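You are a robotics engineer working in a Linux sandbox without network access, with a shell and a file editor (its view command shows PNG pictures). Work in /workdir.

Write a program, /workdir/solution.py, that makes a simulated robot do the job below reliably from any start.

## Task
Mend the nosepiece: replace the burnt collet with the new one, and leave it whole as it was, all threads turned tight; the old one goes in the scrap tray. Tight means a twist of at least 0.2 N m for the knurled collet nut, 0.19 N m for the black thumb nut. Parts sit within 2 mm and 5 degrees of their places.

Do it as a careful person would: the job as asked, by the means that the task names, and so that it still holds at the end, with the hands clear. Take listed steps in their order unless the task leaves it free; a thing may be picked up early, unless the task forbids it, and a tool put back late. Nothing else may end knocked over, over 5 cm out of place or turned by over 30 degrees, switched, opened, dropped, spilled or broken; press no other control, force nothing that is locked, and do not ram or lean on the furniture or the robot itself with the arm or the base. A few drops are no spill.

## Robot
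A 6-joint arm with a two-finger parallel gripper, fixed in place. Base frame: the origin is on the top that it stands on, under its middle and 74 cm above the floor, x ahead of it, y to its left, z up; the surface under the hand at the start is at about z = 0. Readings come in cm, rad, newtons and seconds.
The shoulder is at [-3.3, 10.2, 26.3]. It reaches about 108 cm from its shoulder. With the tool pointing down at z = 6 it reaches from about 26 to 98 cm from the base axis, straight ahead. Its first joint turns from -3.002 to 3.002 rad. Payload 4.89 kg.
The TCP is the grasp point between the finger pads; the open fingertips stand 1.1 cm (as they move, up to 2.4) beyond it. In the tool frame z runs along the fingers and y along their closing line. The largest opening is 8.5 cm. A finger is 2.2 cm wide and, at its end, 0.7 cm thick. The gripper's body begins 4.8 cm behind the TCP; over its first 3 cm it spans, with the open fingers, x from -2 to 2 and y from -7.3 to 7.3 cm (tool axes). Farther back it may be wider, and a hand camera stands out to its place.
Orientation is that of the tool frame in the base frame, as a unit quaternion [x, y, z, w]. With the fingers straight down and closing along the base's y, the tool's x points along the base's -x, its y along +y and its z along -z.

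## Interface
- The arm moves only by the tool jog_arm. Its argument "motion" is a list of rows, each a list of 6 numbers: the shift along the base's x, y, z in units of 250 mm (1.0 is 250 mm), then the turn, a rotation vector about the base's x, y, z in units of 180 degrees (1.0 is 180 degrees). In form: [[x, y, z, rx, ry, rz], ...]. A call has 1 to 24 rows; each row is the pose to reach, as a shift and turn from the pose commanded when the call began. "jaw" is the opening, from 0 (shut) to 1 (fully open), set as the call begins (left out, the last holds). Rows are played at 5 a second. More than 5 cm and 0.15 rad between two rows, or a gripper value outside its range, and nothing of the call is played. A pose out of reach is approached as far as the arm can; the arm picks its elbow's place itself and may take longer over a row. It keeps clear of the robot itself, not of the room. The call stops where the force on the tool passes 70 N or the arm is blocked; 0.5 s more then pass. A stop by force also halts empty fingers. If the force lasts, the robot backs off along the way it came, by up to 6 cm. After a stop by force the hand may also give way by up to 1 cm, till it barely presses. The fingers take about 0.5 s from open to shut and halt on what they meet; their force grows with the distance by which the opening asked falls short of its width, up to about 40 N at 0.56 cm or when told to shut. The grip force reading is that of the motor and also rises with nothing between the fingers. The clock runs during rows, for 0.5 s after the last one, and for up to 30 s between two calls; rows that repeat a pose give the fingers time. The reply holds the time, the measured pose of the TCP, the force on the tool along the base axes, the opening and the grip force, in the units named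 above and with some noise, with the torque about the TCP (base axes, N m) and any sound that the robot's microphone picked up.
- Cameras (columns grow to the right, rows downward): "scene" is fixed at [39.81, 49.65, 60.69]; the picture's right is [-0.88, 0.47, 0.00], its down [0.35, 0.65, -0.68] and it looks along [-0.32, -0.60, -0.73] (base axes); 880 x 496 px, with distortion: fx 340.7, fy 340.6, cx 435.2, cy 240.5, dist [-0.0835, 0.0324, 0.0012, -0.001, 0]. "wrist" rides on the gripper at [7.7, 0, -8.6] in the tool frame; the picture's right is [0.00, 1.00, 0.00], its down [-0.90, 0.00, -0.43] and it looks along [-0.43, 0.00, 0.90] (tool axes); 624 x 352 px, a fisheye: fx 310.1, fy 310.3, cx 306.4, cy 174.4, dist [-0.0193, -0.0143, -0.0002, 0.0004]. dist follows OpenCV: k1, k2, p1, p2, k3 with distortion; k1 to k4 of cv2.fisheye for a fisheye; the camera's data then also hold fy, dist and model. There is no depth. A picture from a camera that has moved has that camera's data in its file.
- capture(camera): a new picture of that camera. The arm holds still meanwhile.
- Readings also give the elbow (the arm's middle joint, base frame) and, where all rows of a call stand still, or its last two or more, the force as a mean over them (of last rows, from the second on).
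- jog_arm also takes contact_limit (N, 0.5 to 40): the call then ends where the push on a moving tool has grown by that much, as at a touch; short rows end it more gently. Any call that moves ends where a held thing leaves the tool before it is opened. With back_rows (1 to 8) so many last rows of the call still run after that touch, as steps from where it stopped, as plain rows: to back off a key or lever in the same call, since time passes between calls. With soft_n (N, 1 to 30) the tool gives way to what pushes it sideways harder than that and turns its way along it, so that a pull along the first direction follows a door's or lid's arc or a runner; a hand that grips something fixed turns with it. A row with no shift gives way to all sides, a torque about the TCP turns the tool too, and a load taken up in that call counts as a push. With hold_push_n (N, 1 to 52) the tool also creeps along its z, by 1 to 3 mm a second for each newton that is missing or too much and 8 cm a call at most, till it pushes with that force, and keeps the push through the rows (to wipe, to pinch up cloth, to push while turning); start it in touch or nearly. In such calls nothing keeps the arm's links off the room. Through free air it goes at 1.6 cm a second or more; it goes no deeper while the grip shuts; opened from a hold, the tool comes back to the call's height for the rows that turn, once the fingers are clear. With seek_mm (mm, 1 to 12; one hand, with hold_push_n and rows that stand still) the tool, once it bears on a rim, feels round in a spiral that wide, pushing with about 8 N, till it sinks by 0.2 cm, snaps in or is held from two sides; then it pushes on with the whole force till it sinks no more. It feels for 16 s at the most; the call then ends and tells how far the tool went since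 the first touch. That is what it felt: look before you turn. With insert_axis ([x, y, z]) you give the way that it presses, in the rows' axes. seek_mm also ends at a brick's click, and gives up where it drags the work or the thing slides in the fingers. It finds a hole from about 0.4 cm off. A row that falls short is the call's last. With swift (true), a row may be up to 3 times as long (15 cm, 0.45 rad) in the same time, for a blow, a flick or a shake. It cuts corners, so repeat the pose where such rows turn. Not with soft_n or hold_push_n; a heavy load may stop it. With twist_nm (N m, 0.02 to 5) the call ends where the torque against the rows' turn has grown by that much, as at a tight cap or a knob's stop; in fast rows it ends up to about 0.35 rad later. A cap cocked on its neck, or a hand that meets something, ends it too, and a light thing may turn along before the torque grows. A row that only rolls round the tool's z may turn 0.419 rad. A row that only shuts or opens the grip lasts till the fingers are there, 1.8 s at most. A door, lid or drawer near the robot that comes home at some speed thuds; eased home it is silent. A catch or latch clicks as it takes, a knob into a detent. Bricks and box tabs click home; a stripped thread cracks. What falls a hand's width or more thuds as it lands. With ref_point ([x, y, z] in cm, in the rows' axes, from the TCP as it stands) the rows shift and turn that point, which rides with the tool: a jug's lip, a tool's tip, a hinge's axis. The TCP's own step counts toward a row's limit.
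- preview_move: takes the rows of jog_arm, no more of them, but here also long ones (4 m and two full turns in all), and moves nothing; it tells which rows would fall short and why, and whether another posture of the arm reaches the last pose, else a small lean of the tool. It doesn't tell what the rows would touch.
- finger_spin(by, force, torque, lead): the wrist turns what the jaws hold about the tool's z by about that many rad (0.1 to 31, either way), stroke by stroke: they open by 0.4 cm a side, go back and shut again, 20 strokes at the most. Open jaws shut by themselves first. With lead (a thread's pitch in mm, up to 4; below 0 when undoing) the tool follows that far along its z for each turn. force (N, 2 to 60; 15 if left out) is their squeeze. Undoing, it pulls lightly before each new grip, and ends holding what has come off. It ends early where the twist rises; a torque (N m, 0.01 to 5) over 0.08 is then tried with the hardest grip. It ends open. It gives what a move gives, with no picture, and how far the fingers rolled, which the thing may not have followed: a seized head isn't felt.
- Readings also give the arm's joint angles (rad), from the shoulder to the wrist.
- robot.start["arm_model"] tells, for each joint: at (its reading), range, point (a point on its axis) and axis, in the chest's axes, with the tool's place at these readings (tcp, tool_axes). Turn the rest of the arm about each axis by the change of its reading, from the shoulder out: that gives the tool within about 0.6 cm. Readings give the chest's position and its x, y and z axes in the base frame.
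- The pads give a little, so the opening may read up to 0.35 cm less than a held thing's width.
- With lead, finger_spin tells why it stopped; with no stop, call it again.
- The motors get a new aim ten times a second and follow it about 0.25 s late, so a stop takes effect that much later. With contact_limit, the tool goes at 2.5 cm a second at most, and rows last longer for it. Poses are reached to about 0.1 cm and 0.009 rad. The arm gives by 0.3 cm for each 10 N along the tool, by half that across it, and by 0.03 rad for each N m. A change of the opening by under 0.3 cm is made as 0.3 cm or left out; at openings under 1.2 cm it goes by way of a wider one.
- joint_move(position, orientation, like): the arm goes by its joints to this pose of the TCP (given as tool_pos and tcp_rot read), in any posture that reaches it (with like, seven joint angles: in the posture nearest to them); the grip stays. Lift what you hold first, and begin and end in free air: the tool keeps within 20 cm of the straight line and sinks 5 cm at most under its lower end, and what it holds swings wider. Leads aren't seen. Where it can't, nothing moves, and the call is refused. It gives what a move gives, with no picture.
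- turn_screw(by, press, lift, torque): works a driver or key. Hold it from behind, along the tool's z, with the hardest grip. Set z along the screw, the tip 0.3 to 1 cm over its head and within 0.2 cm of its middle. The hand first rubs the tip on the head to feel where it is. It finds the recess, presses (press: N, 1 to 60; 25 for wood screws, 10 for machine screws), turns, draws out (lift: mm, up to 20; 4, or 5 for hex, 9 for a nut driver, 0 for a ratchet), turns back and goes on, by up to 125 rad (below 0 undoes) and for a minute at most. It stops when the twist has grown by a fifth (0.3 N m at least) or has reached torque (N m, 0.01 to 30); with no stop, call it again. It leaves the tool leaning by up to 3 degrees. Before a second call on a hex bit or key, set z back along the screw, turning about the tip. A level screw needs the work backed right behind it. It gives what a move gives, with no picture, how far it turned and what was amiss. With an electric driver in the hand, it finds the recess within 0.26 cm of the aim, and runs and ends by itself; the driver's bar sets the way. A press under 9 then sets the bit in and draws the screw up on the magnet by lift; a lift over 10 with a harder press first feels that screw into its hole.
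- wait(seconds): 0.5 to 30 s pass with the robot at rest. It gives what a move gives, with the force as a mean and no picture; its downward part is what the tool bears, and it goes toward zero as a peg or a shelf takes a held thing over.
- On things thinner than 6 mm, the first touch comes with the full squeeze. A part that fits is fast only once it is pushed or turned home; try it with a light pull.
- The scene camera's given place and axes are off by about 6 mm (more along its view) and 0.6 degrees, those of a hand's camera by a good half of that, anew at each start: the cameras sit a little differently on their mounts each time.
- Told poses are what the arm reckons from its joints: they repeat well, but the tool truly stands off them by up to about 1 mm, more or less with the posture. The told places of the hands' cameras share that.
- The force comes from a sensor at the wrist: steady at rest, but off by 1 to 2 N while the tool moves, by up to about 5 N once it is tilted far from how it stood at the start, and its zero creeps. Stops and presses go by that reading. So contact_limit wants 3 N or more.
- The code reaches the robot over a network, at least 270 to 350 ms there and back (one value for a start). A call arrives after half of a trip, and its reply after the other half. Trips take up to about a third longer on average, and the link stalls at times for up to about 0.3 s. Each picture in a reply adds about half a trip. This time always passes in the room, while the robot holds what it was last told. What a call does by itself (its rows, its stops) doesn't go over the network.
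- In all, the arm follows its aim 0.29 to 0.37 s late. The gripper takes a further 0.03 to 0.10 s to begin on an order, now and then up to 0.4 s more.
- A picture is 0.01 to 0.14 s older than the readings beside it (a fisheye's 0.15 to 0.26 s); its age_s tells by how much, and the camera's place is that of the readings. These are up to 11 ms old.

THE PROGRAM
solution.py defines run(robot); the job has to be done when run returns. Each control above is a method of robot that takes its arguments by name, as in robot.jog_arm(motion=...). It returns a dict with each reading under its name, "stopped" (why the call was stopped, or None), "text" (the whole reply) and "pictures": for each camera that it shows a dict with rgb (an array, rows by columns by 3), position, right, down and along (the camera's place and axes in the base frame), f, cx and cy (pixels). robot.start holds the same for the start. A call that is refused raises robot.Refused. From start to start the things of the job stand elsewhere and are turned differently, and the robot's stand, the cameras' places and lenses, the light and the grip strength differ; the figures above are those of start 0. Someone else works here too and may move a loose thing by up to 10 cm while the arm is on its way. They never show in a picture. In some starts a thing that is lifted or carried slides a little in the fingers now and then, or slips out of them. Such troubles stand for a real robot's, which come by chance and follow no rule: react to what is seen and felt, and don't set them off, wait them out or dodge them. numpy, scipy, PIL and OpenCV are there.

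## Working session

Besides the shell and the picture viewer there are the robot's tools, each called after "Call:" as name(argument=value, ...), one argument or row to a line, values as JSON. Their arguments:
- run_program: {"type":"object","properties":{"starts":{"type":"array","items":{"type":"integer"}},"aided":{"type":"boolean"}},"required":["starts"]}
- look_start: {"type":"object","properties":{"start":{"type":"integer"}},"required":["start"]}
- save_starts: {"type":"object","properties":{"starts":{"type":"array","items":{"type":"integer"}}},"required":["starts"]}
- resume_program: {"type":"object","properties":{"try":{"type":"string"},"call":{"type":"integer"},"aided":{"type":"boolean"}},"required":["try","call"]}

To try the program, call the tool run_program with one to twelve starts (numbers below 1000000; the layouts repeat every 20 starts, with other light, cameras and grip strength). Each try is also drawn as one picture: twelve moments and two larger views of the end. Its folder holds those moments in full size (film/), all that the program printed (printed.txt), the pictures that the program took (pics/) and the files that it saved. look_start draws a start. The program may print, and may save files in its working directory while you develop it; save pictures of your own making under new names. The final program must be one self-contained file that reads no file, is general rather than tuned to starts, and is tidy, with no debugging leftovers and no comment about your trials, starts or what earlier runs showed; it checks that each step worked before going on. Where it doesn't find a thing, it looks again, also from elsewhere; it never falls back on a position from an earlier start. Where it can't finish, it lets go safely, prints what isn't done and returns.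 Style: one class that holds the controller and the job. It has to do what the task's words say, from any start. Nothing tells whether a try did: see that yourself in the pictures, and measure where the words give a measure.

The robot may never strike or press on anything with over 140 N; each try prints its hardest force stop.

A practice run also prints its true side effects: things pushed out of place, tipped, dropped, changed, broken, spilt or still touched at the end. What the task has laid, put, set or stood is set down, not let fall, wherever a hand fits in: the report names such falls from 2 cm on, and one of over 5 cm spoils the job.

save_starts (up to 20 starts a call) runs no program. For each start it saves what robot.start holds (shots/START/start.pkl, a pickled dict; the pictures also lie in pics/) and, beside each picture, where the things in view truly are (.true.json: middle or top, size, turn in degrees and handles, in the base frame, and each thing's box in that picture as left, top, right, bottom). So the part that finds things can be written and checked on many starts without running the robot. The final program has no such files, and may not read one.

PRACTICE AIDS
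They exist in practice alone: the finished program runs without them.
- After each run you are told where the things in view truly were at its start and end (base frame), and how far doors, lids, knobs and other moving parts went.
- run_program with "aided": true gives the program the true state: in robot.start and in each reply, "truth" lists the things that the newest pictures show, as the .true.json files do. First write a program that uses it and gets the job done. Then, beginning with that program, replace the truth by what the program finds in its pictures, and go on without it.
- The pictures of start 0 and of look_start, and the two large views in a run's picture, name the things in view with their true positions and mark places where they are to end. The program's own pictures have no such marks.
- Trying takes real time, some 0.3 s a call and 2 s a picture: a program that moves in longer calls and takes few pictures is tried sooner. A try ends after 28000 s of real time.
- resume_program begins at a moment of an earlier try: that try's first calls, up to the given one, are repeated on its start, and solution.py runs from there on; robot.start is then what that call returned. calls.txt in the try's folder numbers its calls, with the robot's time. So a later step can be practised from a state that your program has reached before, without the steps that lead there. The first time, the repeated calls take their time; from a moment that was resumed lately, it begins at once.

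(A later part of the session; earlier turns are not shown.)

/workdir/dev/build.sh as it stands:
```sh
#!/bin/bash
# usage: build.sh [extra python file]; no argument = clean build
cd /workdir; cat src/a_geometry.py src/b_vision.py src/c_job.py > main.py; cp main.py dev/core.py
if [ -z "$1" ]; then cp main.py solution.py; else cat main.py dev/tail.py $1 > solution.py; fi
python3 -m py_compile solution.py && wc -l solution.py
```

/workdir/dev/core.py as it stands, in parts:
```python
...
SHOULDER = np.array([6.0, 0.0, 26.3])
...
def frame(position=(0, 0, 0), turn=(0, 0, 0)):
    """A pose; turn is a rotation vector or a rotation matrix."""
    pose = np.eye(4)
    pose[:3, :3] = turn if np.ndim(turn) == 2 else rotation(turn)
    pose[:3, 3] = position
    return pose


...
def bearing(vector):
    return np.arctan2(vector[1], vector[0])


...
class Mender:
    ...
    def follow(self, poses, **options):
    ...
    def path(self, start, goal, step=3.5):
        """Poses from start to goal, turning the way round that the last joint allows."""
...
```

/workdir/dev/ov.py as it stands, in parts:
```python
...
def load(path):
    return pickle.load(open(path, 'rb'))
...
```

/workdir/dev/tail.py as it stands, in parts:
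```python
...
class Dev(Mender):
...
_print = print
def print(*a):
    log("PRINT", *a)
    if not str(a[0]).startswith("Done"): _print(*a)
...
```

```bash
cd /workdir; cat src/a_geometry.py; cat dev/tail.py dev/x_probe.py dev/x_survey.py
```

```text
"""Replace the burnt collet of a stud gun's nosepiece.

Things are found by fitting their shapes to the edges in the hand camera's pictures.
Lengths are in cm and angles in rad. A pose is a 4x4 matrix in the base frame.
"""
from contextlib import suppress
from types import SimpleNamespace

import cv2
import numpy as np
from numpy.linalg import inv, norm
from scipy.spatial.transform import Rotation

UP = np.array([0.0, 0.0, 1.0])
POINTING_DOWN = np.diag([-1.0, 1.0, -1.0])
SHOULDER = np.array([6.0, 0.0, 26.3])
CAMERA = np.array([7.7, 0.0, -8.6])
FULL_OPENING = 8.5
EASY_REACH = 93.0
WRIST_LIMIT = 2.8
LEAN_LIMIT = np.radians(54)
SURVEY_HEIGHT = 34.0
MAP_SPAN, MAP_CELL = 45.0, 0.1
TALL = 12.0
GOOD_FIT = 0.4
TORQUE_AIM, TORQUE_SURE, TORQUE_LEAST = 0.35, 0.28, 0.23

# Colours as hue (degrees), its tolerance and the least saturation, in log-chroma.
HUES = {"bench": (-133, 26, 0.10), "teal": (180, 24, 0.07), "red": (5, 14, 0.45),
        "copper": (34, 22, 0.14), "brass": (76, 24, 0.16)}
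BENCH_COLOUR = np.array([0.75, 0.86, 1.0])


# ---------------------------------------------------------------- poses and shapes

def rotation(vector):
    return cv2.Rodrigues(np.asarray(vector, float))[0]


def frame(position=(0, 0, 0), turn=(0, 0, 0)):
    """A pose; turn is a rotation vector or a rotation matrix."""
    pose = np.eye(4)
    pose[:3, :3] = turn if np.ndim(turn) == 2 else rotation(turn)
    pose[:3, 3] = position
    return pose


def raised(pose, height):
    return frame(UP * height) @ pose


def moved(pose, points):
    return np.asarray(points, float) @ pose[:3, :3].T + pose[:3, 3]


def unit(vectors):
    return vectors / (norm(vectors, axis=-1, keepdims=True) + 1e-12)


def wrapped(angle):
    return (angle + np.pi) % (2 * np.pi) - np.pi


def heading(angle):
    return np.array([np.cos(angle), np.sin(angle), 0.0])


def bearing(vector):
    return np.arctan2(vector[1], vector[0])


def angle_between(a, b):
    return np.arctan2(norm(np.cross(a, b)), a @ b)


def swing(a, b):
    """The rotation vector of the shortest turn from direction a to direction b."""
    return unit(np.cross(a, b)) * angle_between(a, b)


def all_round(count):
    return np.arange(count) * 2 * np.pi / count


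def attitude(yaw, lean=(0, 0, 0)):
    """The tool's orientation: pointing down, turned by yaw, then leant by a rotation vector."""
    return rotation(lean) @ rotation(UP * yaw) @ POINTING_DOWN


def yaw_and_lean(pose):
    lean = swing(-UP, pose[:3, 2])
    return bearing(-rotation(-lean) @ pose[:3, 0]), lean


def circle(radius, x=0.0, y=0.0):
    angles = all_round(32 if radius > 0.7 else 20)
    return np.c_[x + radius * np.cos(angles), y + radius * np.sin(angles)]


def oblong(x0, x1, y0, y1):
    return np.array([[x0, y0], [x1, y0], [x1, y1], [x0, y1]], float)


def chamfered(x, y, cut):
    half = np.array([[x, cut - y], [x, y - cut], [x - cut, y], [cut - x, y]])
    return np.r_[half, -half]


def edge_rows(start, end, face_a, face_b, sharp):
    """Samples along one edge: point, direction, both faces' normals, sharpness."""
    count = max(1, round(norm(end - start) / 0.3))
    return [np.r_[start + (end - start) * (i + 0.5) / count, unit(end - start), face_a, face_b, sharp]
            for i in range(count)]


def solid(outline, z0, z1, taper=1.0, sharp=(True, True)):
    """A convex prism, narrowing by taper towards its top. Rims that aren't sharp show only in outline."""
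    middle = outline.mean(0)
    low = np.c_[outline, np.full(len(outline), z0)]
    high = np.c_[middle + (outline - middle) * taper, np.full(len(outline), z1)]
    low_next, high_next = np.roll(low, -1, 0), np.roll(high, -1, 0)
    sides = unit(np.cross(low_next - low, high - low))
    edges = []
    for i, side in enumerate(sides):
        edges += edge_rows(low[i], high[i], sides[i - 1], side, len(outline) < 8)
        edges += edge_rows(low[i], low_next[i], side, -UP, sharp[0])
        edges += edge_rows(high[i], high_next[i], side, UP, sharp[1])
    planes = np.r_[np.c_[sides, -(sides * low).sum(1)], [[0, 0, -1, z0], [0, 0, 1, -z1]]]
    return np.array(edges), planes, np.r_[low, high]


def mark(outline, z, facing=1):
    """The outline of a hole or a label on a level face."""
    ring = np.c_[outline, np.full(len(outline), z)]
    rows = [edge_rows(a, b, facing * UP, facing * UP, True) for a, b in zip(ring, np.roll(ring, -1, 0))]
    return np.vstack(rows), None, None


def shape_of(*pieces):
    """A shape made of solids and marks."""
    solids = [(planes, corners) for _, planes, corners in pieces if planes is not None]
    return SimpleNamespace(edges=np.vstack([edges for edges, _, _ in pieces]), solids=solids,
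                           corners=np.vstack([corners for _, corners in solids]))


def joined(things):
    """One shape from (shape, pose) pairs."""
    pieces = []
    for shape, pose in things:
        edges = shape.edges.copy()
        edges[:, :12] = (edges[:, :12].reshape(-1, 3) @ pose[:3, :3].T).reshape(-1, 12)
        edges[:, :3] += pose[:3, 3]
        pieces.append((edges, None, None))
        pieces += [(edges[:0], planes @ inv(pose), moved(pose, corners)) for planes, corners in shape.solids]
    return shape_of(*pieces)


def middle_of(shape, pose):
    return moved(pose, (shape.corners.min(0) + shape.corners.max(0)) / 2)


def resting(shape, turn, spot):
    """The pose in which a shape, so turned, stands on a spot with its middle over it."""
    pose = frame(turn=turn)
    offset = np.r_[middle_of(shape, pose)[:2], moved(pose, shape.corners)[:, 2].min()]
    return frame(spot - offset, turn)


def hidden(shape, points, eye):
    """Which of the points the shape's solids hide from the eye."""
    result = np.zeros(len(points), bool)
    for planes, _ in shape.solids:
        slope = (eye - points) @ planes[:, :3].T + 1e-12
        cut = -(points @ planes[:, :3].T + planes[:, 3] + 0.01) / slope
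        result |= np.where(slope > 0, cut, 1).min(1) > np.where(slope < 0, cut, 0).max(1).clip(0)
    return result


# The stand's frame lies on the bench under the spindle, x through the legs, the label towards -y.
STAND = shape_of(
    solid(oblong(-7.55, 7.55, -5.74, 5.14), 0, 0.8, sharp=(False, True)),
    mark(oblong(-4.62, 4.62, -5.12, -3.67), 0.81),
    solid(oblong(-2.85, 2.85, -2.73, 2.73), 0.8, 1.8, sharp=(True, False)),
    solid(oblong(-5.77, 5.77, -2.07, 2.07), 1.85, 2.57),
    solid(circle(1.45), 2.57, 3.4), solid(circle(0.93), 3.4, 5.03), mark(circle(0.52), 5.03),
    *[solid(circle(0.62, x), 2.57, 6.6) for x in (-4.8, 4.8)],
    *[solid(circle(0.33, x), 6.6, 8.23) for x in (-4.8, 4.8)],
    *[solid(circle(0.72, x, y), 0.8, 1.1, sharp=(False, False)) for x in (-6.38, 6.38) for y in (-4.4, 3.8)])
TRAY = shape_of(
    solid(oblong(-5.9, 5.9, -4.5, 4.5), 0, 0.4),
    *[solid(oblong(x, x + 0.3, -4.6, 4.6), 2.5, 3.0) for x in (-6.4, 6.1)],
    *[solid(oblong(-6.1, 6.1, y, y + 0.3), 2.5, 3.0) for y in (-4.85, 4.55)])
TRAY.edges = solid(chamfered(6.06, 4.6, 0.35), 0, 3.0, taper=1.06, sharp=(False, False))[0]
HOLDER = shape_of(solid(oblong(-5.5, 5.5, -2.8, 2.8), 0, 2.2))
COLLET = shape_of(solid(circle(0.46), 0, 1.43), solid(circle(0.85), 1.43, 1.75),
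                  solid(circle(0.58), 1.75, 3.9, sharp=(True, False)),
                  solid(circle(0.58), 3.9, 4.0, taper=0.87, sharp=(False, True)), mark(circle(0.22), 4.0))
COLLET_NUT = shape_of(solid(circle(1.49), 0, 1.66, sharp=(True, False)),
                      solid(circle(1.49), 1.66, 1.8, taper=0.91, sharp=(False, True)),
                      mark(circle(0.63), 1.8), mark(circle(0.95), 0, facing=-1))
THUMB_NUT = shape_of(solid(circle(0.77), 0, 1.08), solid(circle(1.29), 1.08, 2.1, sharp=(True, False)),
                     solid(circle(1.29), 2.1, 2.2, taper=0.92, sharp=(False, True)),
                     mark(circle(0.41), 2.2), mark(circle(0.41), 0, facing=-1))
FOOT = shape_of(solid(oblong(-6, 6, -1.69, 1.69), 0, 0.9), solid(circle(1.28), 0.9, 1.9), mark(circle(0.94), 1.9),
                mark(circle(0.94), 0, facing=-1),
                *[mark(circle(0.52, x), z, facing) for x in (-4.8, 4.8) for z, facing in ((0.9, 1), (0, -1))])


def tip_length(width):
    """How far the fingertips stand beyond the TCP at an opening."""
    return np.interp(width, [0, 1.2, 3.0, 4.5, 6.5, 8.5], [2.45, 2.48, 2.41, 2.24, 1.85, 1.13])


def block(low, high, spacing):
    """Points that fill a box."""
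    axes = [np.linspace(a, b, int(abs(b - a) / spacing) + 2) for a, b in zip(low, high)]
    return np.stack(np.meshgrid(*axes), -1).reshape(-1, 3)


def finger_blocks(width):
    """Both fingers' pads and links as blocks of points, in the tool frame."""
    half, tip = width / 2, tip_length(width)
    finger = [block((-1.1, half, tip - 3.75), (1.1, half + 0.75, tip), 0.4),
              block((-0.9, half + 0.7, tip - 4.2), (0.9, half + 1.5, tip - 0.7), 0.8),
              block((-2, half, -4.2), (2, half + 3.1, tip - 4.2), 1.0),
              block((-2, 0, -9.3), (2, max(6.2, half + 3.1), -4.8), 1.4)]
    return finger + [points * [1, -1, 1] for points in finger]


def hand_points(width):
    """The fingers, the gripper's body, the wrist and the camera as points, in the tool frame."""
    body = [np.c_[circle(4.0 if z > -16 else 5.0)[::2], np.full(16, z)] for z in np.arange(-6.3, -30, -2)]
    return np.vstack([*finger_blocks(width), *body, block((-6, -2, -13), (-4, 2, -8.3), 1.5),
                      block((6.4, -1.4, -11.6), (10.2, 1.4, -7.9), 1.2)])


def arm_joints(tool):
    """Where the wrist's two joints and the forearm's end are with the tool at a pose."""
    wrist = tool[:3, 3] - 24.2 * tool[:3, 2]
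    offset = wrist - SHOULDER
    left = heading(bearing(offset) + np.arccos(min(1.0, 13.4 / norm(offset[:2]))))
    knuckle = wrist + 10.0 * unit(np.cross(left, tool[:3, 2]))
    return wrist, knuckle, knuckle - 12.7 * left


def within_reach(tool):
    return 24 < norm(arm_joints(tool)[2] - SHOULDER) < 80.5


def arm_points(tool):
    """The underside of the wrist and of the forearm's end, as points in the base frame."""
    wrist, knuckle, forearm = arm_joints(tool)
    spine = np.vstack([np.linspace(a, b, 4) for a, b in (
        (wrist, knuckle), (knuckle, forearm), (forearm, forearm + 15 * unit(SHOULDER + 20 * UP - forearm)))])
    skin = np.array([5.5 * heading(angle) - 2 * UP for angle in all_round(6)] + [-5.5 * UP])
    return (spine[:, None] + skin).reshape(-1, 3)




# ================================================================ development only
import pickle, time, sys
np.set_printoptions(precision=2, suppress=True, linewidth=200)
NAMES = {"left thumb nut": "black thumb nut", "right thumb nut": "black thumb nut", "foot": "aluminium foot", "collet nut": "knurled collet nut",
         "burnt collet": "burnt collet", "new collet": "new collet", "scrap tray": "gun scrap", "collet holder": "white collet holder"}
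LOG = open("log.txt", "w")
def log(*a):
    LOG.write(" ".join(str(x) for x in a) + "\n"); LOG.flush()
class Dev(Mender):
    n = 0; truth = []; calls = 0
    def shoot(self):
        r = self.robot.capture(camera="wrist"); self.truth = r.get("truth", []); self.n += 1
        shot = r["pictures"]["wrist"], [moved(self.tool, p) for p in finger_blocks(self.state["gripper_width"])]
        pickle.dump(dict(pic=shot[0], tool=self.tool, width=self.state["gripper_width"], truth=self.truth, mount=self.mount, bench=self.bench, stand=self.stand,
                         held=self.held and self.held.name, grip=self.grip, who=[sys._getframe(i).f_code.co_name for i in range(1, 4)],
                         wrist=self.wrist, poses={t.name: t.pose for t in (*self.assembly, self.new, self.tray, self.holder)}), open("s%03d.pkl" % self.n, "wb"))
        return shot
    def say(self, *a): log("t%5.0f s%03d" % (self.state["clock"], self.n), *a)
    def versus(self, thing, pose):
        if pose is None: return "None"
        m = middle_of(thing.shape, pose); c = [t for t in self.truth if t["name"] == NAMES[thing.name]]
        own = "at %s tilt %.0f" % (moved(inv(self.stand), m), np.degrees(tilt_of(pose)))
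        if not c: return own + " (no truth)"
        t = min(c, key=lambda t: norm(np.array(t.get("centre", t.get("top"))) - m))
        return own + " err %s true tilt %s" % (m - t.get("centre", t.get("top")), t.get("tilt"))
    def identify(self, thing, views, poses):
        t0 = time.time(); score, pose = super().identify(thing, views, poses)
        if score > 0.2 or sys._getframe(1).f_code.co_name == "inspect": self.say("  identify" if sys._getframe(1).f_code.co_name == "inspect" else "  sight", thing.name, "%.2f" % score, self.versus(thing, pose), "n%d %.1fs" % (len(poses), time.time() - t0))
        return score, pose
    def still_there(self, thing):
        ok = super().still_there(thing); self.say("  still", thing.name, ok, self.versus(thing, thing.pose)); return ok
    def measure_slide(self):
        r = super().measure_slide()
        self.say("  slide", self.held.name, "%.2f" % r, self.versus(self.held, self.tool @ self.grip)); return r
    def feel(self, rise, limit, step=0.2):
        r = super().feel(rise, limit, step)
        if r: self.say("  felt", limit, "z %.2f" % self.tool[2, 3], "base %.2f" % (self.tool @ self.grip)[2, 3] if self.held else "", self.state["contact_force"])
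        return r
    def comes_free(self):
        f = self.force; self.fs = []; r = super().comes_free(); self.say("  free?", r, "before %.1f pull %.1f rest %.1f z %.2f" % (f, self.fs[0], self.rest_force, self.tool[2, 3])); return r
    fs = []
    def shift(self, rise):
        super().shift(rise); self.fs.append(self.force)
    def tighten(self, nut):
        self.ts = []; r = super().tighten(nut); self.say("  tighten %.2f wrist %.2f z %.2f" % (r, self.wrist, self.tool[2, 3]), np.array(self.ts)); return r
    ts = []
    def roll(self, *a, **k):
        r = super().roll(*a, **k); self.ts.append(self.state["wrist_torque"][2]); return r
    def plan_grasp(self, part):
        t0 = time.time(); tool, w = super().plan_grasp(part); g = inv(tool) @ part.pose
        self.say("  plan", part.name, "w", w, "z %.2f" % tool[2, 3], "slant %.0f" % np.degrees(angle_between(tool[:3, 2], -UP)), "pitch %.0f" % np.degrees(pitch_of(g)), g[:3, 3], "q6 %.2f" % self.wrist_at(tool),
                 "intr %.2f" % self.intrusion(self.terrain(0.15, part), tool, hand_points(w + 1.1), 0.1), "%.1fs" % (time.time() - t0)); return tool, w
    def gauge_grip(self, part):
        g = self.grip; super().gauge_grip(part); self.say("  gauge", g[:3, 3], "->", self.grip[:3, 3])
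    def release(self):
        p = self.held; super().release(); self.say("  release", p.name, "at", moved(inv(self.stand), middle_of(p.shape, p.pose)), "tilt %.0f" % np.degrees(tilt_of(p.pose)))
    def settle(self, goal):
        super().settle(goal); e = inv(goal) @ self.tool; a = Rotation.from_matrix(e[:3, :3]).magnitude()
        if norm(e[:2, 3]) > 0.04 or a > 0.008: self.say("  settle left", e[:3, 3], "%.3f" % a)
    def jog(self, rows, **o):
        self.calls += 1; r = super().jog(rows, **o)
        if not r and not ("contact_limit" in o or "twist_nm" in o): self.say("  STOP", self.state["stopped"][:200], self.tool[:3, 3])
        return r
    def handle(self, part, finish):
        self.say("==", finish.__name__, part.name, "calls", self.calls); return super().handle(part, finish)
    def survey(self):
        t0 = time.time(); super().survey(); f = [t for t in self.truth if t["name"] == "aluminium foot"]
        self.say("survey %.0fs" % (time.time() - t0), "stand", self.stand[:3, 3], "yaw %.2f" % np.degrees(bearing(self.stand[:3, 0])), f and f[0]["centre"], "mount", self.mount[:3, 3], np.degrees(Rotation.from_matrix(self.mount[:3, :3]).as_rotvec()))
        pickle.dump((self.ground[::5, ::5].astype(np.float16), self.inland[::5, ::5].astype(np.float16)), open("ground.pkl", "wb"))
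        t = self.terrain(0.0); cv2.imwrite("ground.png", cv2.applyColorMap((np.sqrt(t / 31) * 255).clip(0, 255).astype(np.uint8), cv2.COLORMAP_JET)[::-1] // np.where(self.inland[::-1, :, None] > 0, 1, 2).astype(np.uint8))
_print = print
def print(*a):
    log("PRINT", *a)
    if not str(a[0]).startswith("Done"): _print(*a)
def guarded(f):
    import traceback
    try: f()
    except Exception:
        log(traceback.format_exc()); _print(traceback.format_exc()[-330:])
def run(robot):
    m = Dev(robot)
    def show(tag, r): _print(tag, r["stopped"], np.round(r["tool_pos"], 1), np.round(r["joint angles"], 2), r["contact_force"], [l for l in r["text"].split("\n") if ":" not in l[:18]][:3])
    for d in ([0, 0, 4], [4, 0, 0], [0, -4, 0]):
        r = robot.jog_arm(motion=[[*(np.array(d) / 25), 0, 0, 0]] * 2); show(d, r)
    _print(robot.preview_move(motion=[[30 / 25, -30 / 25, 0, 0, 0, 0]])["text"][:600])
    p = r["tool_pos"]
    try:
        r = robot.joint_move(position=[20, -50, 45], orientation=[0, 1, 0, 0], like=[-1.5, 0, 0, 1.7, 1.7, 1.57, -1.5]); show("jm", r); _print(r["text"][:300])
    except robot.Refused as e: _print("refused", e)
def run(robot):
    m = Dev(robot); m.survey()
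```

```bash
cd /workdir; python3 - <<'E'
import pickle,glob,numpy as np
rows=[]
for p in glob.glob('shots/*/start.pkl'):
    n=int(p.split('/')[1]); s=pickle.load(open(p,'rb'))
    rows.append((n%20,n,np.round(s['joint angles'],2).tolist(),np.round(s['tool_pos'],0).tolist(),np.round(s['elbow'],0).tolist(), np.round(s['chest position'],1).tolist()))
rows.sort()
for r in rows:
    j=r[2]
    odd = j[1]<-0.6 or j[1]>1.0 or r[4][2]<50
    if odd or r[1] in range(0,20) or r[0] in (12,17): print('ODD' if odd else '   ',r[:5])
print(len(rows))
E
```

```text
    (0, 0, [0.74, 0.04, 0.0, 1.74, 1.78, 1.57, 0.74], [34.0, 44.0, 37.0], [7.0, 2.0, 69.0])
    (1, 1, [-1.74, -0.05, 0.0, 1.98, 1.93, 1.57, -1.74], [12.0, -46.0, 31.0], [7.0, 2.0, 69.0])
ODD (1, 221, [1.46, -1.63, 0.0, 1.47, -0.16, 1.57, 1.46], [-12.0, -37.0, 38.0], [1.0, -42.0, 24.0])
    (2, 2, [-0.16, 0.17, 0.0, 1.65, 1.82, 1.57, -0.16], [63.0, 4.0, 34.0], [13.0, -0.0, 68.0])
    (3, 3, [0.32, 0.06, 0.0, 1.95, 2.0, 1.57, 0.32], [47.0, 28.0, 28.0], [8.0, 2.0, 69.0])
    (4, 4, [0.12, 0.05, 0.0, 1.92, 1.97, 1.57, 0.12], [52.0, 19.0, 29.0], [8.0, 1.0, 69.0])
    (5, 5, [0.27, 0.01, 0.0, 1.75, 1.75, 1.57, 0.27], [50.0, 26.0, 38.0], [6.0, 1.0, 69.0])
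    (6, 6, [-0.73, -0.05, 0.0, 1.98, 1.93, 1.57, -0.73], [48.0, -20.0, 31.0], [5.0, 2.0, 69.0])
    (7, 7, [0.77, 0.3, 0.0, 1.66, 1.96, 1.57, 0.78], [39.0, 51.0, 28.0], [14.0, 9.0, 67.0])
    (8, 8, [-0.16, -0.18, 0.0, 1.97, 1.78, 1.57, -0.16], [48.0, 7.0, 36.0], [-2.0, 2.0, 68.0])
    (9, 9, [-0.21, -0.09, 0.0, 1.96, 1.87, 1.57, -0.21], [52.0, 4.0, 33.0], [2.0, 1.0, 69.0])
    (10, 10, [-0.24, -0.19, 0.0, 2.07, 1.88, 1.57, -0.24], [47.0, 4.0, 32.0], [-2.0, 2.0, 68.0])
    (11, 11, [-1.25, -0.13, 0.0, 2.04, 1.91, 1.57, -1.25], [32.0, -35.0, 31.0], [5.0, 5.0, 68.0])
    (12, 12, [-1.78, -0.07, 0.0, 1.88, 1.81, 1.57, -1.78], [10.0, -47.0, 35.0], [7.0, 3.0, 69.0])
ODD (12, 32, [1.48, -1.63, 0.0, 1.47, -0.16, 1.57, 1.48], [-11.0, -37.0, 38.0], [1.0, -42.0, 24.0])
    (12, 52, [-0.89, 0.06, 0.0, 1.74, 1.8, 1.57, -0.88], [48.0, -31.0, 35.0], [8.0, -2.0, 69.0])
    (12, 72, [-0.89, -0.12, 0.0, 1.92, 1.8, 1.57, -0.9], [43.0, -25.0, 36.0], [3.0, 4.0, 68.0])
    (12, 92, [-1.86, 0.28, 0.0, 1.57, 1.86, 1.57, -1.86], [2.0, -61.0, 32.0], [3.0, -12.0, 67.0])
    (12, 112, [-2.01, 0.75, 0.0, 0.7, 1.44, 1.57, -2.01], [-15.0, -76.0, 38.0], [-6.0, -26.0, 57.0])
ODD (12, 132, [1.44, -1.63, 0.0, 1.47, -0.16, 1.57, 1.44], [-12.0, -37.0, 38.0], [-0.0, -42.0, 24.0])
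    (12, 152, [-0.82, 0.18, 0.0, 1.73, 1.91, 1.57, -0.82], [53.0, -31.0, 31.0], [12.0, -5.0, 68.0])
    (12, 172, [-1.96, 0.22, 0.0, 1.77, 1.99, 1.57, -1.96], [-2.0, -56.0, 28.0], [3.0, -9.0, 68.0])
    (12, 192, [-1.42, 0.04, 0.0, 1.77, 1.81, 1.57, -1.42], [27.0, -47.0, 35.0], [7.0, -2.0, 69.0])
    (12, 212, [-1.75, 0.09, 0.0, 1.78, 1.88, 1.57, -1.75], [10.0, -53.0, 33.0], [6.0, -4.0, 69.0])
    (12, 232, [-1.06, 0.31, 0.0, 1.67, 1.97, 1.57, -1.06], [47.0, -45.0, 27.0], [13.0, -11.0, 67.0])
    (12, 252, [-1.64, 0.0, 0.0, 1.87, 1.87, 1.57, -1.64], [16.0, -48.0, 33.0], [7.0, -0.0, 69.0])
    (12, 272, [-1.33, -0.2, 0.0, 2.04, 1.83, 1.57, -1.33], [28.0, -35.0, 34.0], [5.0, 9.0, 68.0])
    (13, 13, [-0.44, 0.13, 0.0, 1.72, 1.85, 1.57, -0.44], [60.0, -11.0, 33.0], [11.0, -2.0, 68.0])
    (14, 14, [-1.12, 0.09, 0.0, 1.91, 2.0, 1.57, -1.12], [39.0, -39.0, 28.0], [8.0, -3.0, 69.0])
    (15, 15, [0.13, -0.26, 0.0, 2.06, 1.8, 1.57, 0.13], [41.0, 18.0, 34.0], [-5.0, -1.0, 67.0])
    (16, 16, [-0.89, -0.11, 0.0, 1.92, 1.8, 1.57, -0.89], [44.0, -25.0, 35.0], [4.0, 4.0, 69.0])
    (17, 17, [-1.54, -0.22, 0.0, 1.97, 1.74, 1.57, -1.54], [20.0, -39.0, 37.0], [6.0, 9.0, 68.0])
    (17, 37, [-1.58, 0.3, 0.0, 1.65, 1.95, 1.57, -1.58], [19.0, -59.0, 28.0], [7.0, -13.0, 67.0])
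    (17, 57, [-1.89, -0.18, 0.0, 1.96, 1.78, 1.57, -1.89], [6.0, -43.0, 36.0], [9.0, 7.0, 68.0])
    (17, 77, [-0.34, 0.09, 0.0, 1.72, 1.82, 1.57, -0.34], [59.0, -4.0, 35.0], [10.0, -1.0, 69.0])
    (17, 97, [-1.08, 0.1, 0.0, 1.71, 1.82, 1.57, -1.08], [43.0, -40.0, 35.0], [9.0, -4.0, 69.0])
ODD (17, 117, [1.43, -1.63, 0.0, 1.46, -0.17, 1.57, 1.43], [-13.0, -37.0, 38.0], [-1.0, -42.0, 24.0])
    (17, 137, [-1.01, 0.19, 0.0, 1.66, 1.86, 1.57, -1.01], [47.0, -40.0, 33.0], [11.0, -7.0, 68.0])
    (17, 157, [-1.1, -0.18, 0.0, 2.02, 1.85, 1.57, -1.1], [36.0, -30.0, 33.0], [3.0, 7.0, 68.0])
    (17, 177, [-0.34, 0.09, 0.0, 1.72, 1.82, 1.57, -0.34], [59.0, -4.0, 35.0], [10.0, -1.0, 69.0])
    (17, 197, [-1.89, 0.33, 0.0, 1.42, 1.75, 1.57, -1.89], [-1.0, -63.0, 35.0], [2.0, -13.0, 67.0])
    (17, 217, [-1.58, -0.02, 0.0, 1.95, 1.93, 1.57, -1.58], [19.0, -46.0, 31.0], [7.0, 1.0, 69.0])
    (17, 237, [-1.3, -0.11, 0.0, 2.03, 1.92, 1.57, -1.3], [30.0, -37.0, 31.0], [5.0, 5.0, 68.0])
    (17, 257, [-0.84, 0.16, 0.0, 1.68, 1.84, 1.57, -0.84], [52.0, -32.0, 34.0], [11.0, -5.0, 68.0])
    (17, 277, [-1.74, 0.12, 0.0, 1.78, 1.89, 1.57, -1.74], [10.0, -54.0, 32.0], [6.0, -5.0, 69.0])
    (17, 297, [-1.33, -0.21, 0.0, 2.09, 1.88, 1.57, -1.33], [28.0, -34.0, 32.0], [5.0, 9.0, 68.0])
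    (17, 317, [-1.73, -0.09, 0.0, 1.83, 1.74, 1.57, -1.73], [12.0, -46.0, 38.0], [7.0, 4.0, 69.0])
    (18, 18, [0.36, 0.15, 0.0, 1.71, 1.87, 1.57, 0.36], [52.0, 32.0, 33.0], [12.0, 3.0, 68.0])
    (19, 19, [0.73, 0.16, 0.0, 1.85, 2.01, 1.57, 0.73], [36.0, 45.0, 27.0], [11.0, 5.0, 68.0])
120
```

```bash
cd /workdir; ls shots/221 shots/221/pics; python3 - <<'E'
import pickle,numpy as np,cv2
ims=[]
for n in (221,117):
    s=pickle.load(open(f'shots/{n}/start.pkl','rb'))
    print({k:v for k,v in s.items() if k not in('pictures','text','arm_model','truth')})
    ims.append(s['pictures']['scene']['rgb'])
print(s['arm_model'])
cv2.imwrite('viz/g.png',np.vstack(ims)[...,::-1])
E
```

```text
shots/221:
pics
start.pkl

shots/221/pics:
000_scene.json
000_scene.png
000_scene.true.json
000_wrist.json
000_wrist.png
000_wrist.true.json
{'stopped': None, 'clock': 0.0, 'tool_pos': [-11.54, -37.06, 38.21], 'tcp_rot': [0.001, 1.0, 0.002, 0.001], 'contact_force': [0.0, 0.0, 0.0], 'wrist_torque': [0.0, 0.0, 0.0], 'gripper_width': 8.51, 'grip_force': 0.0, 'joint angles': [1.463, -1.632, 0.0, 1.468, -0.159, 1.571, 1.464], 'elbow': [0.7, -42.09, 23.7], 'chest position': [-0.09, -0.01, 26.3], 'chest axes': [[1.0, 0.0, 0.0], [0.0, 1.0, 0.0], [0.0, 0.0, 1.0]]}
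{'stopped': None, 'clock': 0.0, 'tool_pos': [-12.9, -36.58, 38.2], 'tcp_rot': [0.0, 1.0, 0.0, 0.0], 'contact_force': [0.0, 0.0, 0.0], 'wrist_torque': [0.0, 0.0, 0.0], 'gripper_width': 8.51, 'grip_force': 0.1, 'joint angles': [1.428, -1.63, 0.0, 1.464, -0.166, 1.571, 1.428], 'elbow': [-0.79, -41.9, 23.7], 'chest position': [-0.09, 0.0, 26.28], 'chest axes': [[1.0, 0.0, 0.0], [0.0, 1.0, 0.0], [0.0, 0.0, 1.0]]}
{'at': [1.42716, -1.63084, 0.0, 1.46468, -0.1665, 1.57132, 1.42768], 'range': [[-2.96706, 2.96706], [-1.65806, 1.95477], [0.0, 0.0], [0.03491, 2.86234], [-1.15192, 4.76475], [-2.96706, 2.96706], [-3.05433, 3.05433]], 'point': [[6.0, 0.0, 0.0], [-7.66, 1.97, 0.0], [-7.66, 1.97, 0.0], [-0.76, -41.89, -2.55], [-1.69, -48.3, 36.11], [-14.26, -46.49, 36.11], [-12.83, -36.59, 26.11]], 'axis': [[0.0, 0.0, 1.0], [-0.9897, 0.1431, 0.0], [0.0, 0.0, 0.0], [-0.9897, 0.1431, 0.0], [0.9897, -0.1431, 0.0], [-0.1431, -0.9897, 0.0004], [0.0004, -0.0005, -1.0]], 'slides': [False, False, False, False, False, False, False], 'tcp': [-12.82, -36.6, 11.9], 'tool_axes': [[-1.0, 0.0005, -0.0004], [0.0005, 1.0, -0.0005], [0.0004, -0.0005, -1.0]]}
```

View /workdir/viz/g.png

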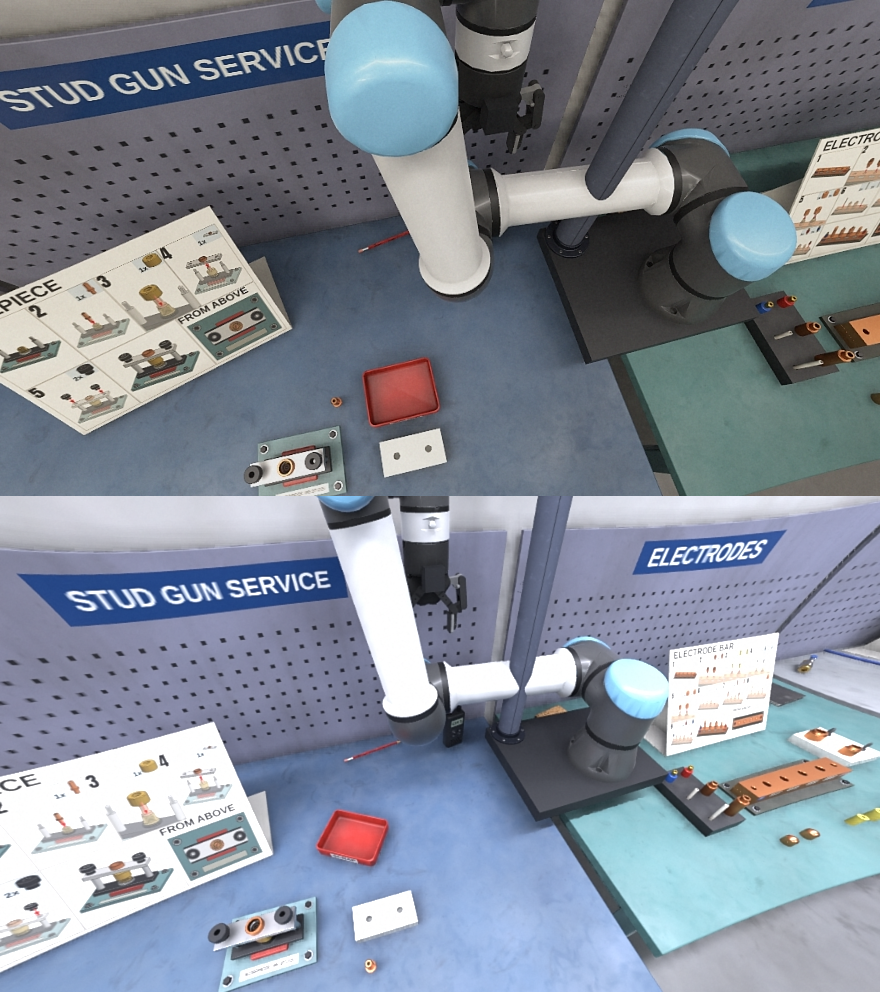

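```bash
cd /workdir; cat > dev/x_probe.py <<'E'
def run(robot):
    m = Dev(robot); key = round(m.state["joint angles"][0] * 100)
    def show(tag):
        r = m.state; _print(tag, r["stopped"], np.round(r["tool_pos"], 1), np.round(r["joint angles"], 2), np.round(r["elbow"]), r["contact_force"], "SHORT" if "out of reach" in r["text"] else "")
    def go(d):
        m.follow(m.path(m.tool, frame(d) @ m.tool)); show(d)
    def jm(p, like=True):
        q = bearing(np.array(p) - SHOULDER)
        try:
            m.state = robot.joint_move(position=p, orientation=[0, 1, 0, 0], **({"like": [q, 0, 0, 1.7, 1.7, 1.57, q]} if like else {})); show(("jm", p)); return True
        except robot.Refused as e: _print("refused", p, str(e)[:90])
    targets = ([10, 45, 45], [45, 20, 45], [45, -20, 45], [20, -45, 45], [-5, 30, 55])
    _print("key", key)
    if key == 148:
        any(jm(p) for p in targets)
    elif key == 143:
        go([0, 0, 12]); go([0, 0, 12]); any(jm(p) for p in targets)
    elif key == 144:
        go([-5, 0, 4]); go([0, 0, 10]); any(jm(p) for p in targets)
    else:
        go([0, 0, 22])
        for _ in range(6): go([1.4, 12, 0])
E
dev/build.sh dev/x_probe.py
```

```text
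1465 solution.py
```

Call:
run_program(
  starts=[32,117,132,221],
  aided=true,
)

```text
start 32: the program ran to its end; ended at 2 s after 1 calls; force stops 0; side effects: none; picture: runs/030_start32/film.png
truly, at the start (base frame, cm): new collet middle [31.6, -78.2, 2.0], turned -111.0 degrees; aluminium foot middle [19.9, -75.0, 7.5], turned 90.0 degrees; knurled collet nut middle [19.9, -75.0, 5.1], turned 90.0 degrees; black thumb nut middle [19.9, -79.8, 8.6], turned 90.0 degrees; black thumb nut middle [19.9, -70.2, 8.6], turned 90.0 degrees; burnt collet middle [19.9, -75.0, 5.6], turned 90.0 degrees; gun scrap top [6.2, -58.5, 0.4], turned 83.0 degrees; two-way radio middle [-19.1, -28.0, 9.2], turned 102.0 degrees; pencil middle [-22.1, -51.0, 0.4], turned 102.0 degrees
truly, at the end (base frame, cm): new collet middle [31.6, -78.2, 2.0], turned -111.0 degrees; aluminium foot middle [19.9, -75.0, 7.5], turned 90.0 degrees; knurled collet nut middle [19.9, -75.0, 5.1], turned 90.0 degrees; black thumb nut middle [19.9, -79.8, 8.6], turned 90.0 degrees; black thumb nut middle [19.9, -70.2, 8.6], turned 90.0 degrees; burnt collet middle [19.9, -75.0, 5.6], turned 90.0 degrees; gun scrap top [6.2, -58.5, 0.4], turned 83.0 degrees; two-way radio middle [-19.1, -28.0, 9.2], turned 102.0 degrees
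key 148
('jm', [10, 45, 45]) the arm was blocked (upper arm on something outside); the commanded pose is now the measured one [-16.1 -30.4  41.4] [ 1.31 -1.57  0.    1.5  -0.06  1.56  1.37] [ -6. -41.  26.] [-0.1, 0.4, -0.2]

start 117: the program ran to its end; ended at 7 s after 3 calls; force stops 0; side effects: none; picture: runs/030_start117/film.png
truly, at the start (base frame, cm): new collet middle [29.0, -58.5, 2.0], turned -82.0 degrees; aluminium foot middle [19.9, -75.0, 7.5], turned 90.0 degrees; knurled collet nut middle [19.9, -75.0, 5.1], turned 90.0 degrees; black thumb nut middle [19.9, -79.8, 8.6], turned 90.0 degrees; black thumb nut middle [19.9, -70.2, 8.6], turned 90.0 degrees; burnt collet middle [19.9, -75.0, 5.6], turned 90.0 degrees; gun scrap top [4.5, -58.8, 0.4], turned 61.0 degrees; two-way radio middle [-19.1, -28.0, 9.2], turned 102.0 degrees; pencil middle [-22.1, -51.0, 0.4], turned 102.0 degrees
truly, at the end (base frame, cm): new collet middle [29.0, -58.5, 2.0], turned -82.0 degrees; aluminium foot middle [19.9, -75.0, 7.5], turned 90.0 degrees; knurled collet nut middle [19.9, -75.0, 5.1], turned 90.0 degrees; black thumb nut middle [19.9, -79.8, 8.6], turned 90.0 degrees; black thumb nut middle [19.9, -70.2, 8.6], turned 90.0 degrees; burnt collet middle [19.9, -75.0, 5.6], turned 90.0 degrees; gun scrap top [4.5, -58.8, 0.4], turned 61.0 degrees
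key 143
[0, 0, 12] None [-12.8 -36.6  50.2] [ 1.43 -1.34  0.    1.15 -0.19  1.57  1.43] [ -1. -41.  36.] [-0.1, 0.5, -0.3] 
[0, 0, 12] None [-12.9 -36.6  62.3] [ 1.43 -0.99  0.    0.64 -0.35  1.57  1.43] [  0. -35.  50.] [-0.1, 0.0, -0.4] 
('jm', [10, 45, 45]) the arm was blocked (upper arm on something outside); the commanded pose is now the measured one [-16.8 -26.5  64.1] [ 1.25 -1.01  0.    0.78 -0.12  1.57  1.3 ] [ -6. -34.  49.] [0.1, 0.2, -0.6]

start 132: the program ran to its end; ended at 4 s after 3 calls; force stops 0; side effects: none; picture: runs/030_start132/film.png
truly, at the start (base frame, cm): new collet middle [31.6, -78.2, 2.0], turned -111.0 degrees; aluminium foot middle [19.9, -75.0, 7.5], turned 90.0 degrees; knurled collet nut middle [19.9, -75.0, 5.1], turned 90.0 degrees; black thumb nut middle [19.9, -79.8, 8.6], turned 90.0 degrees; black thumb nut middle [19.9, -70.2, 8.6], turned 90.0 degrees; burnt collet middle [19.9, -75.0, 5.6], turned 90.0 degrees; gun scrap top [6.2, -58.5, 0.4], turned 83.0 degrees; two-way radio middle [-19.1, -28.0, 9.2], turned 102.0 degrees; pencil middle [-22.1, -51.0, 0.4], turned 102.0 degrees
truly, at the end (base frame, cm): new collet middle [31.6, -78.2, 2.0], turned -111.0 degrees; aluminium foot middle [19.9, -75.0, 7.5], turned 90.0 degrees; knurled collet nut middle [19.9, -75.0, 5.1], turned 90.0 degrees; black thumb nut middle [19.9, -79.8, 8.6], turned 90.0 degrees; black thumb nut middle [19.9, -70.2, 8.6], turned 90.0 degrees; burnt collet middle [19.9, -75.0, 5.6], turned 90.0 degrees; gun scrap top [6.2, -58.5, 0.4], turned 83.0 degrees
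key 144
[-5, 0, 4] None [-17.2 -36.8  42.2] [ 1.32 -1.53  0.    1.3  -0.23  1.57  1.32] [ -5. -41.  28.] [-0.7, 1.4, -0.4] 
[0, 0, 10] None [-17.2 -36.9  52.2] [ 1.32 -1.27  0.    0.99 -0.28  1.57  1.32] [ -5. -39.  39.] [-1.1, 0.8, -0.5] 
('jm', [10, 45, 45]) the arm was blocked (upper arm on something outside); the commanded pose is now the measured one [-17.9 -35.5  52.4] [ 1.3  -1.27  0.    1.01 -0.26  1.57  1.32] [ -6. -39.  39.] [-0.3, 0.3, 0.2]

start 221: the program ran to its end; ended at 11 s after 7 calls; force stops 0; side effects: none; picture: runs/030_start221/film.png
truly, at the start (base frame, cm): new collet middle [10.7, -67.2, 2.0], turned -130.0 degrees; aluminium foot middle [19.9, -75.0, 7.5], turned 90.0 degrees; knurled collet nut middle [19.9, -75.0, 5.1], turned 90.0 degrees; black thumb nut middle [19.9, -79.8, 8.6], turned 90.0 degrees; black thumb nut middle [19.9, -70.2, 8.6], turned 90.0 degrees; burnt collet middle [19.9, -75.0, 5.6], turned 90.0 degrees; gun scrap top [11.4, -55.2, 0.4], turned 91.0 degrees; two-way radio middle [-19.1, -28.0, 9.2], turned 102.0 degrees; pencil middle [-22.1, -51.0, 0.4], turned 102.0 degrees
truly, at the end (base frame, cm): new collet middle [10.7, -67.2, 2.0], turned -130.0 degrees; aluminium foot middle [19.9, -75.0, 7.5], turned 90.0 degrees; black thumb nut middle [19.9, -79.8, 8.6], turned 90.0 degrees; black thumb nut middle [19.9, -70.2, 8.6], turned 90.0 degrees; burnt collet middle [19.9, -75.0, 5.6], turned 90.0 degrees; gun scrap top [11.4, -55.2, 0.4], turned 91.0 degrees
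key 146
[0, 0, 22] None [-11.6 -37.1  60.2] [ 1.46 -1.06  0.    0.76 -0.3   1.57  1.46] [  1. -37.  47.] [0.0, 0.0, -0.3] 
[1.4, 12, 0] None [-10.8 -30.   60.2] [ 1.46 -1.11  0.    1.01 -0.09  1.57  1.46] [  1. -38.  45.] [0.1, -0.4, 0.0] SHORT
[1.4, 12, 0] None [-10.8 -30.   60.2] [ 1.46 -1.11  0.    1.01 -0.09  1.57  1.46] [  1. -38.  45.] [0.2, -0.2, -0.4] SHORT
[1.4, 12, 0] None [-10.8 -30.   60.2] [ 1.46 -1.11  0.    1.01 -0.09  1.57  1.46] [  1. -38.  45.] [0.7, -0.2, -0.6] SHORT
[1.4, 12, 0] None [-10.8 -30.   60.2] [ 1.46 -1.11  0.    1.01 -0.09  1.57  1.46] [  1. -38.  45.] [0.4, -0.6, -0.4] SHORT
[1.4, 12, 0] None [-10.8 -30.   60.2] [ 1.46 -1.11  0.    1.01 -0.09  1.57  1.46] [  1. -38.  45.] [0.1, -0.2, -0.1] SHORT
[1.4, 12, 0] None [-10.8 -30.   60.2] [ 1.46 -1.11  0.    1.01 -0.09  1.57  1.46] [  1. -38.  45.] [0.3, -0.2, -0.5] SHORT
```

```bash
cd /workdir; python3 - <<'E'
import pickle,numpy as np,cv2
for n,px in ((221,(568,240)),(117,(508,243))):
    s=pickle.load(open(f'shots/{n}/start.pkl','rb')); p=s['pictures']['scene']
    K=np.array([[p['f'],0,p['cx']],[0,p['fy'],p['cy']],[0,0,1]])
    u=cv2.undistortPoints(np.array([[px]],float),K,np.array(p['dist']))[0,0]
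    d=u[0]*np.array(p['right'])+u[1]*np.array(p['down'])+np.array(p['along']); o=np.array(p['position'])
    print(n,o,[ (o+d*(z-o[2])/d[2]).round(1) for z in (0,1,2)])
E
cat runs/030_start117/calls.txt | cut -c1-400; ls runs/030_start117 runs/030_start117/film
```

```text
221 [ 21.73 -49.94  76.61] [array([-12.5, -11.4,   0. ]), array([-12. , -11.9,   1. ]), array([-11.6, -12.4,   2. ])]
117 [ 39.37 -49.82  60.52] [array([-16.7, -11.2,   0. ]), array([-15.8, -11.9,   1. ]), array([-14.9, -12.5,   2. ])]
1 1.6 s jog_arm
2 4.2 s jog_arm
3 6.5 s joint_move
runs/030_start117:
calls.txt
film
film.png
log.txt
pics
printed.txt
solution.py

runs/030_start117/film:
00_0s.png
01_0s.png
02_0s.png
03_6s.png
04_6s.png
05_6s.png
06_6s.png
07_6s.png
08_6s.png
09_7s.png
10_7s.png
11_7s.png
```

View /workdir/runs/030_start117/film.png

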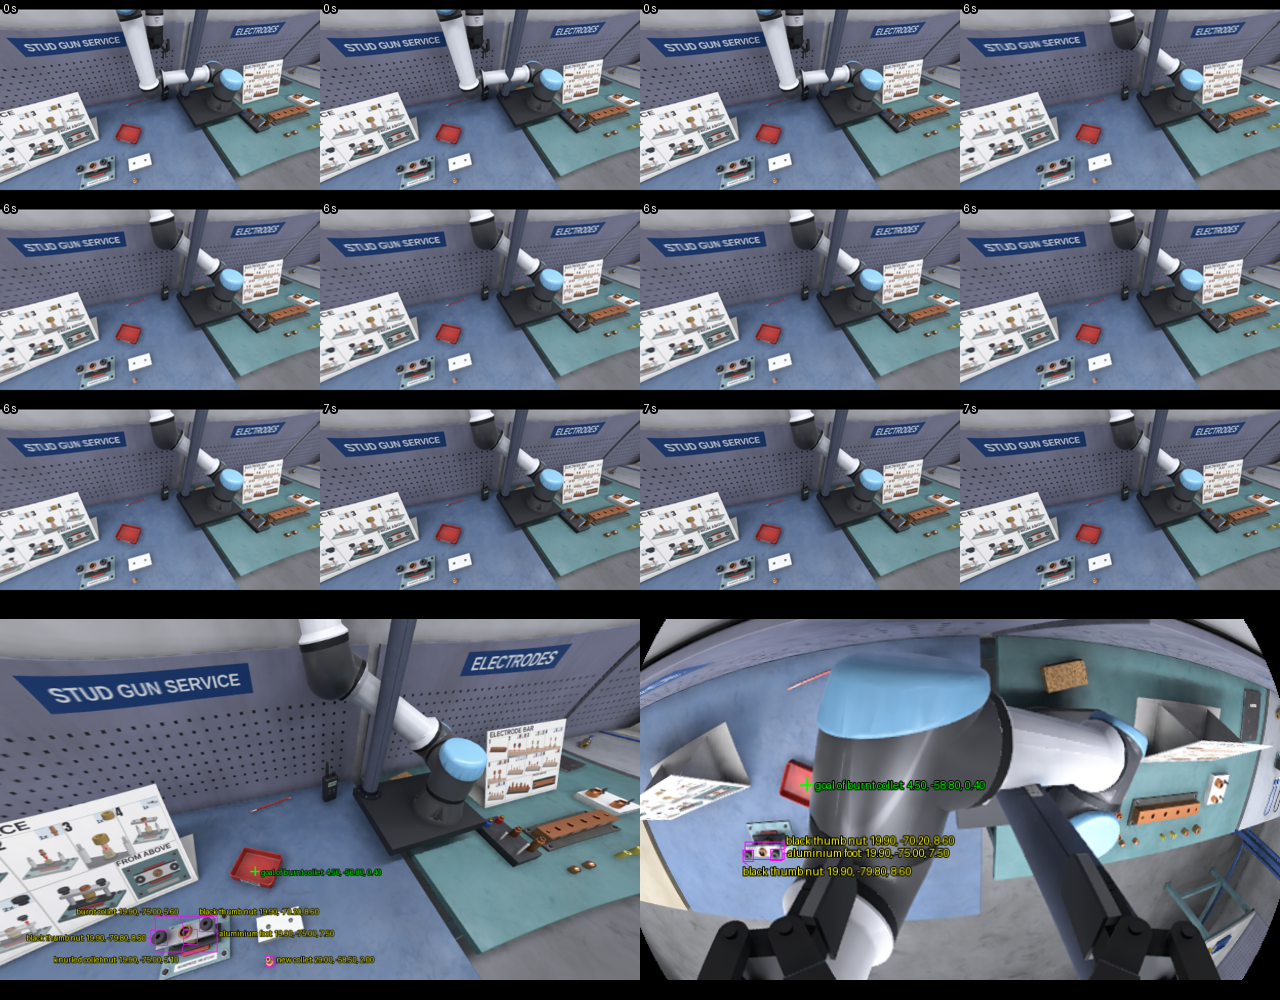

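```bash
cd /workdir; python3 - <<'E'
import pickle,numpy as np,cv2
ims=[]
for n in (221,117,32,12):
    s=pickle.load(open(f'shots/{n}/start.pkl','rb')); p=s['pictures']['scene']
    K=np.array([[p['f'],0,p['cx']],[0,p['fy'],p['cy']],[0,0,1]])
    R=np.array([p['right'],p['down'],p['along']]); o=np.array(p['position']); print(n,o)
    im=p['rgb'][...,::-1].copy()
    def pr(P): return cv2.projectPoints((np.array(P,float)-o)@R.T,np.zeros(3),np.zeros(3),K,np.array(p['dist']))[0].reshape(-1,2).round().astype(int)
    for x in range(-30,21,10):
        cv2.polylines(im,[pr([[x,y,0] for y in range(-30,21,5)])],False,(0,255,255) if x else (0,0,255),1)
    for y in range(-30,21,10):
        cv2.polylines(im,[pr([[x,y,0] for x in range(-30,21,5)])],False,(0,255,255) if y else (0,0,255),1)
    pts=np.array(s['arm_model']['point'])+[0,0,26.3]
    cv2.polylines(im,[pr(pts)],False,(0,255,0),1)
    ims.append(im[:400,240:])
cv2.imwrite('viz/g.png',np.vstack([np.hstack(ims[:2]),np.hstack(ims[2:])]))
E
```

```text
221 [ 21.73 -49.94  76.61]
117 [ 39.37 -49.82  60.52]
32 [ 39.58 -50.08  60.72]
12 [ 39.89 -50.21  76.58]
```

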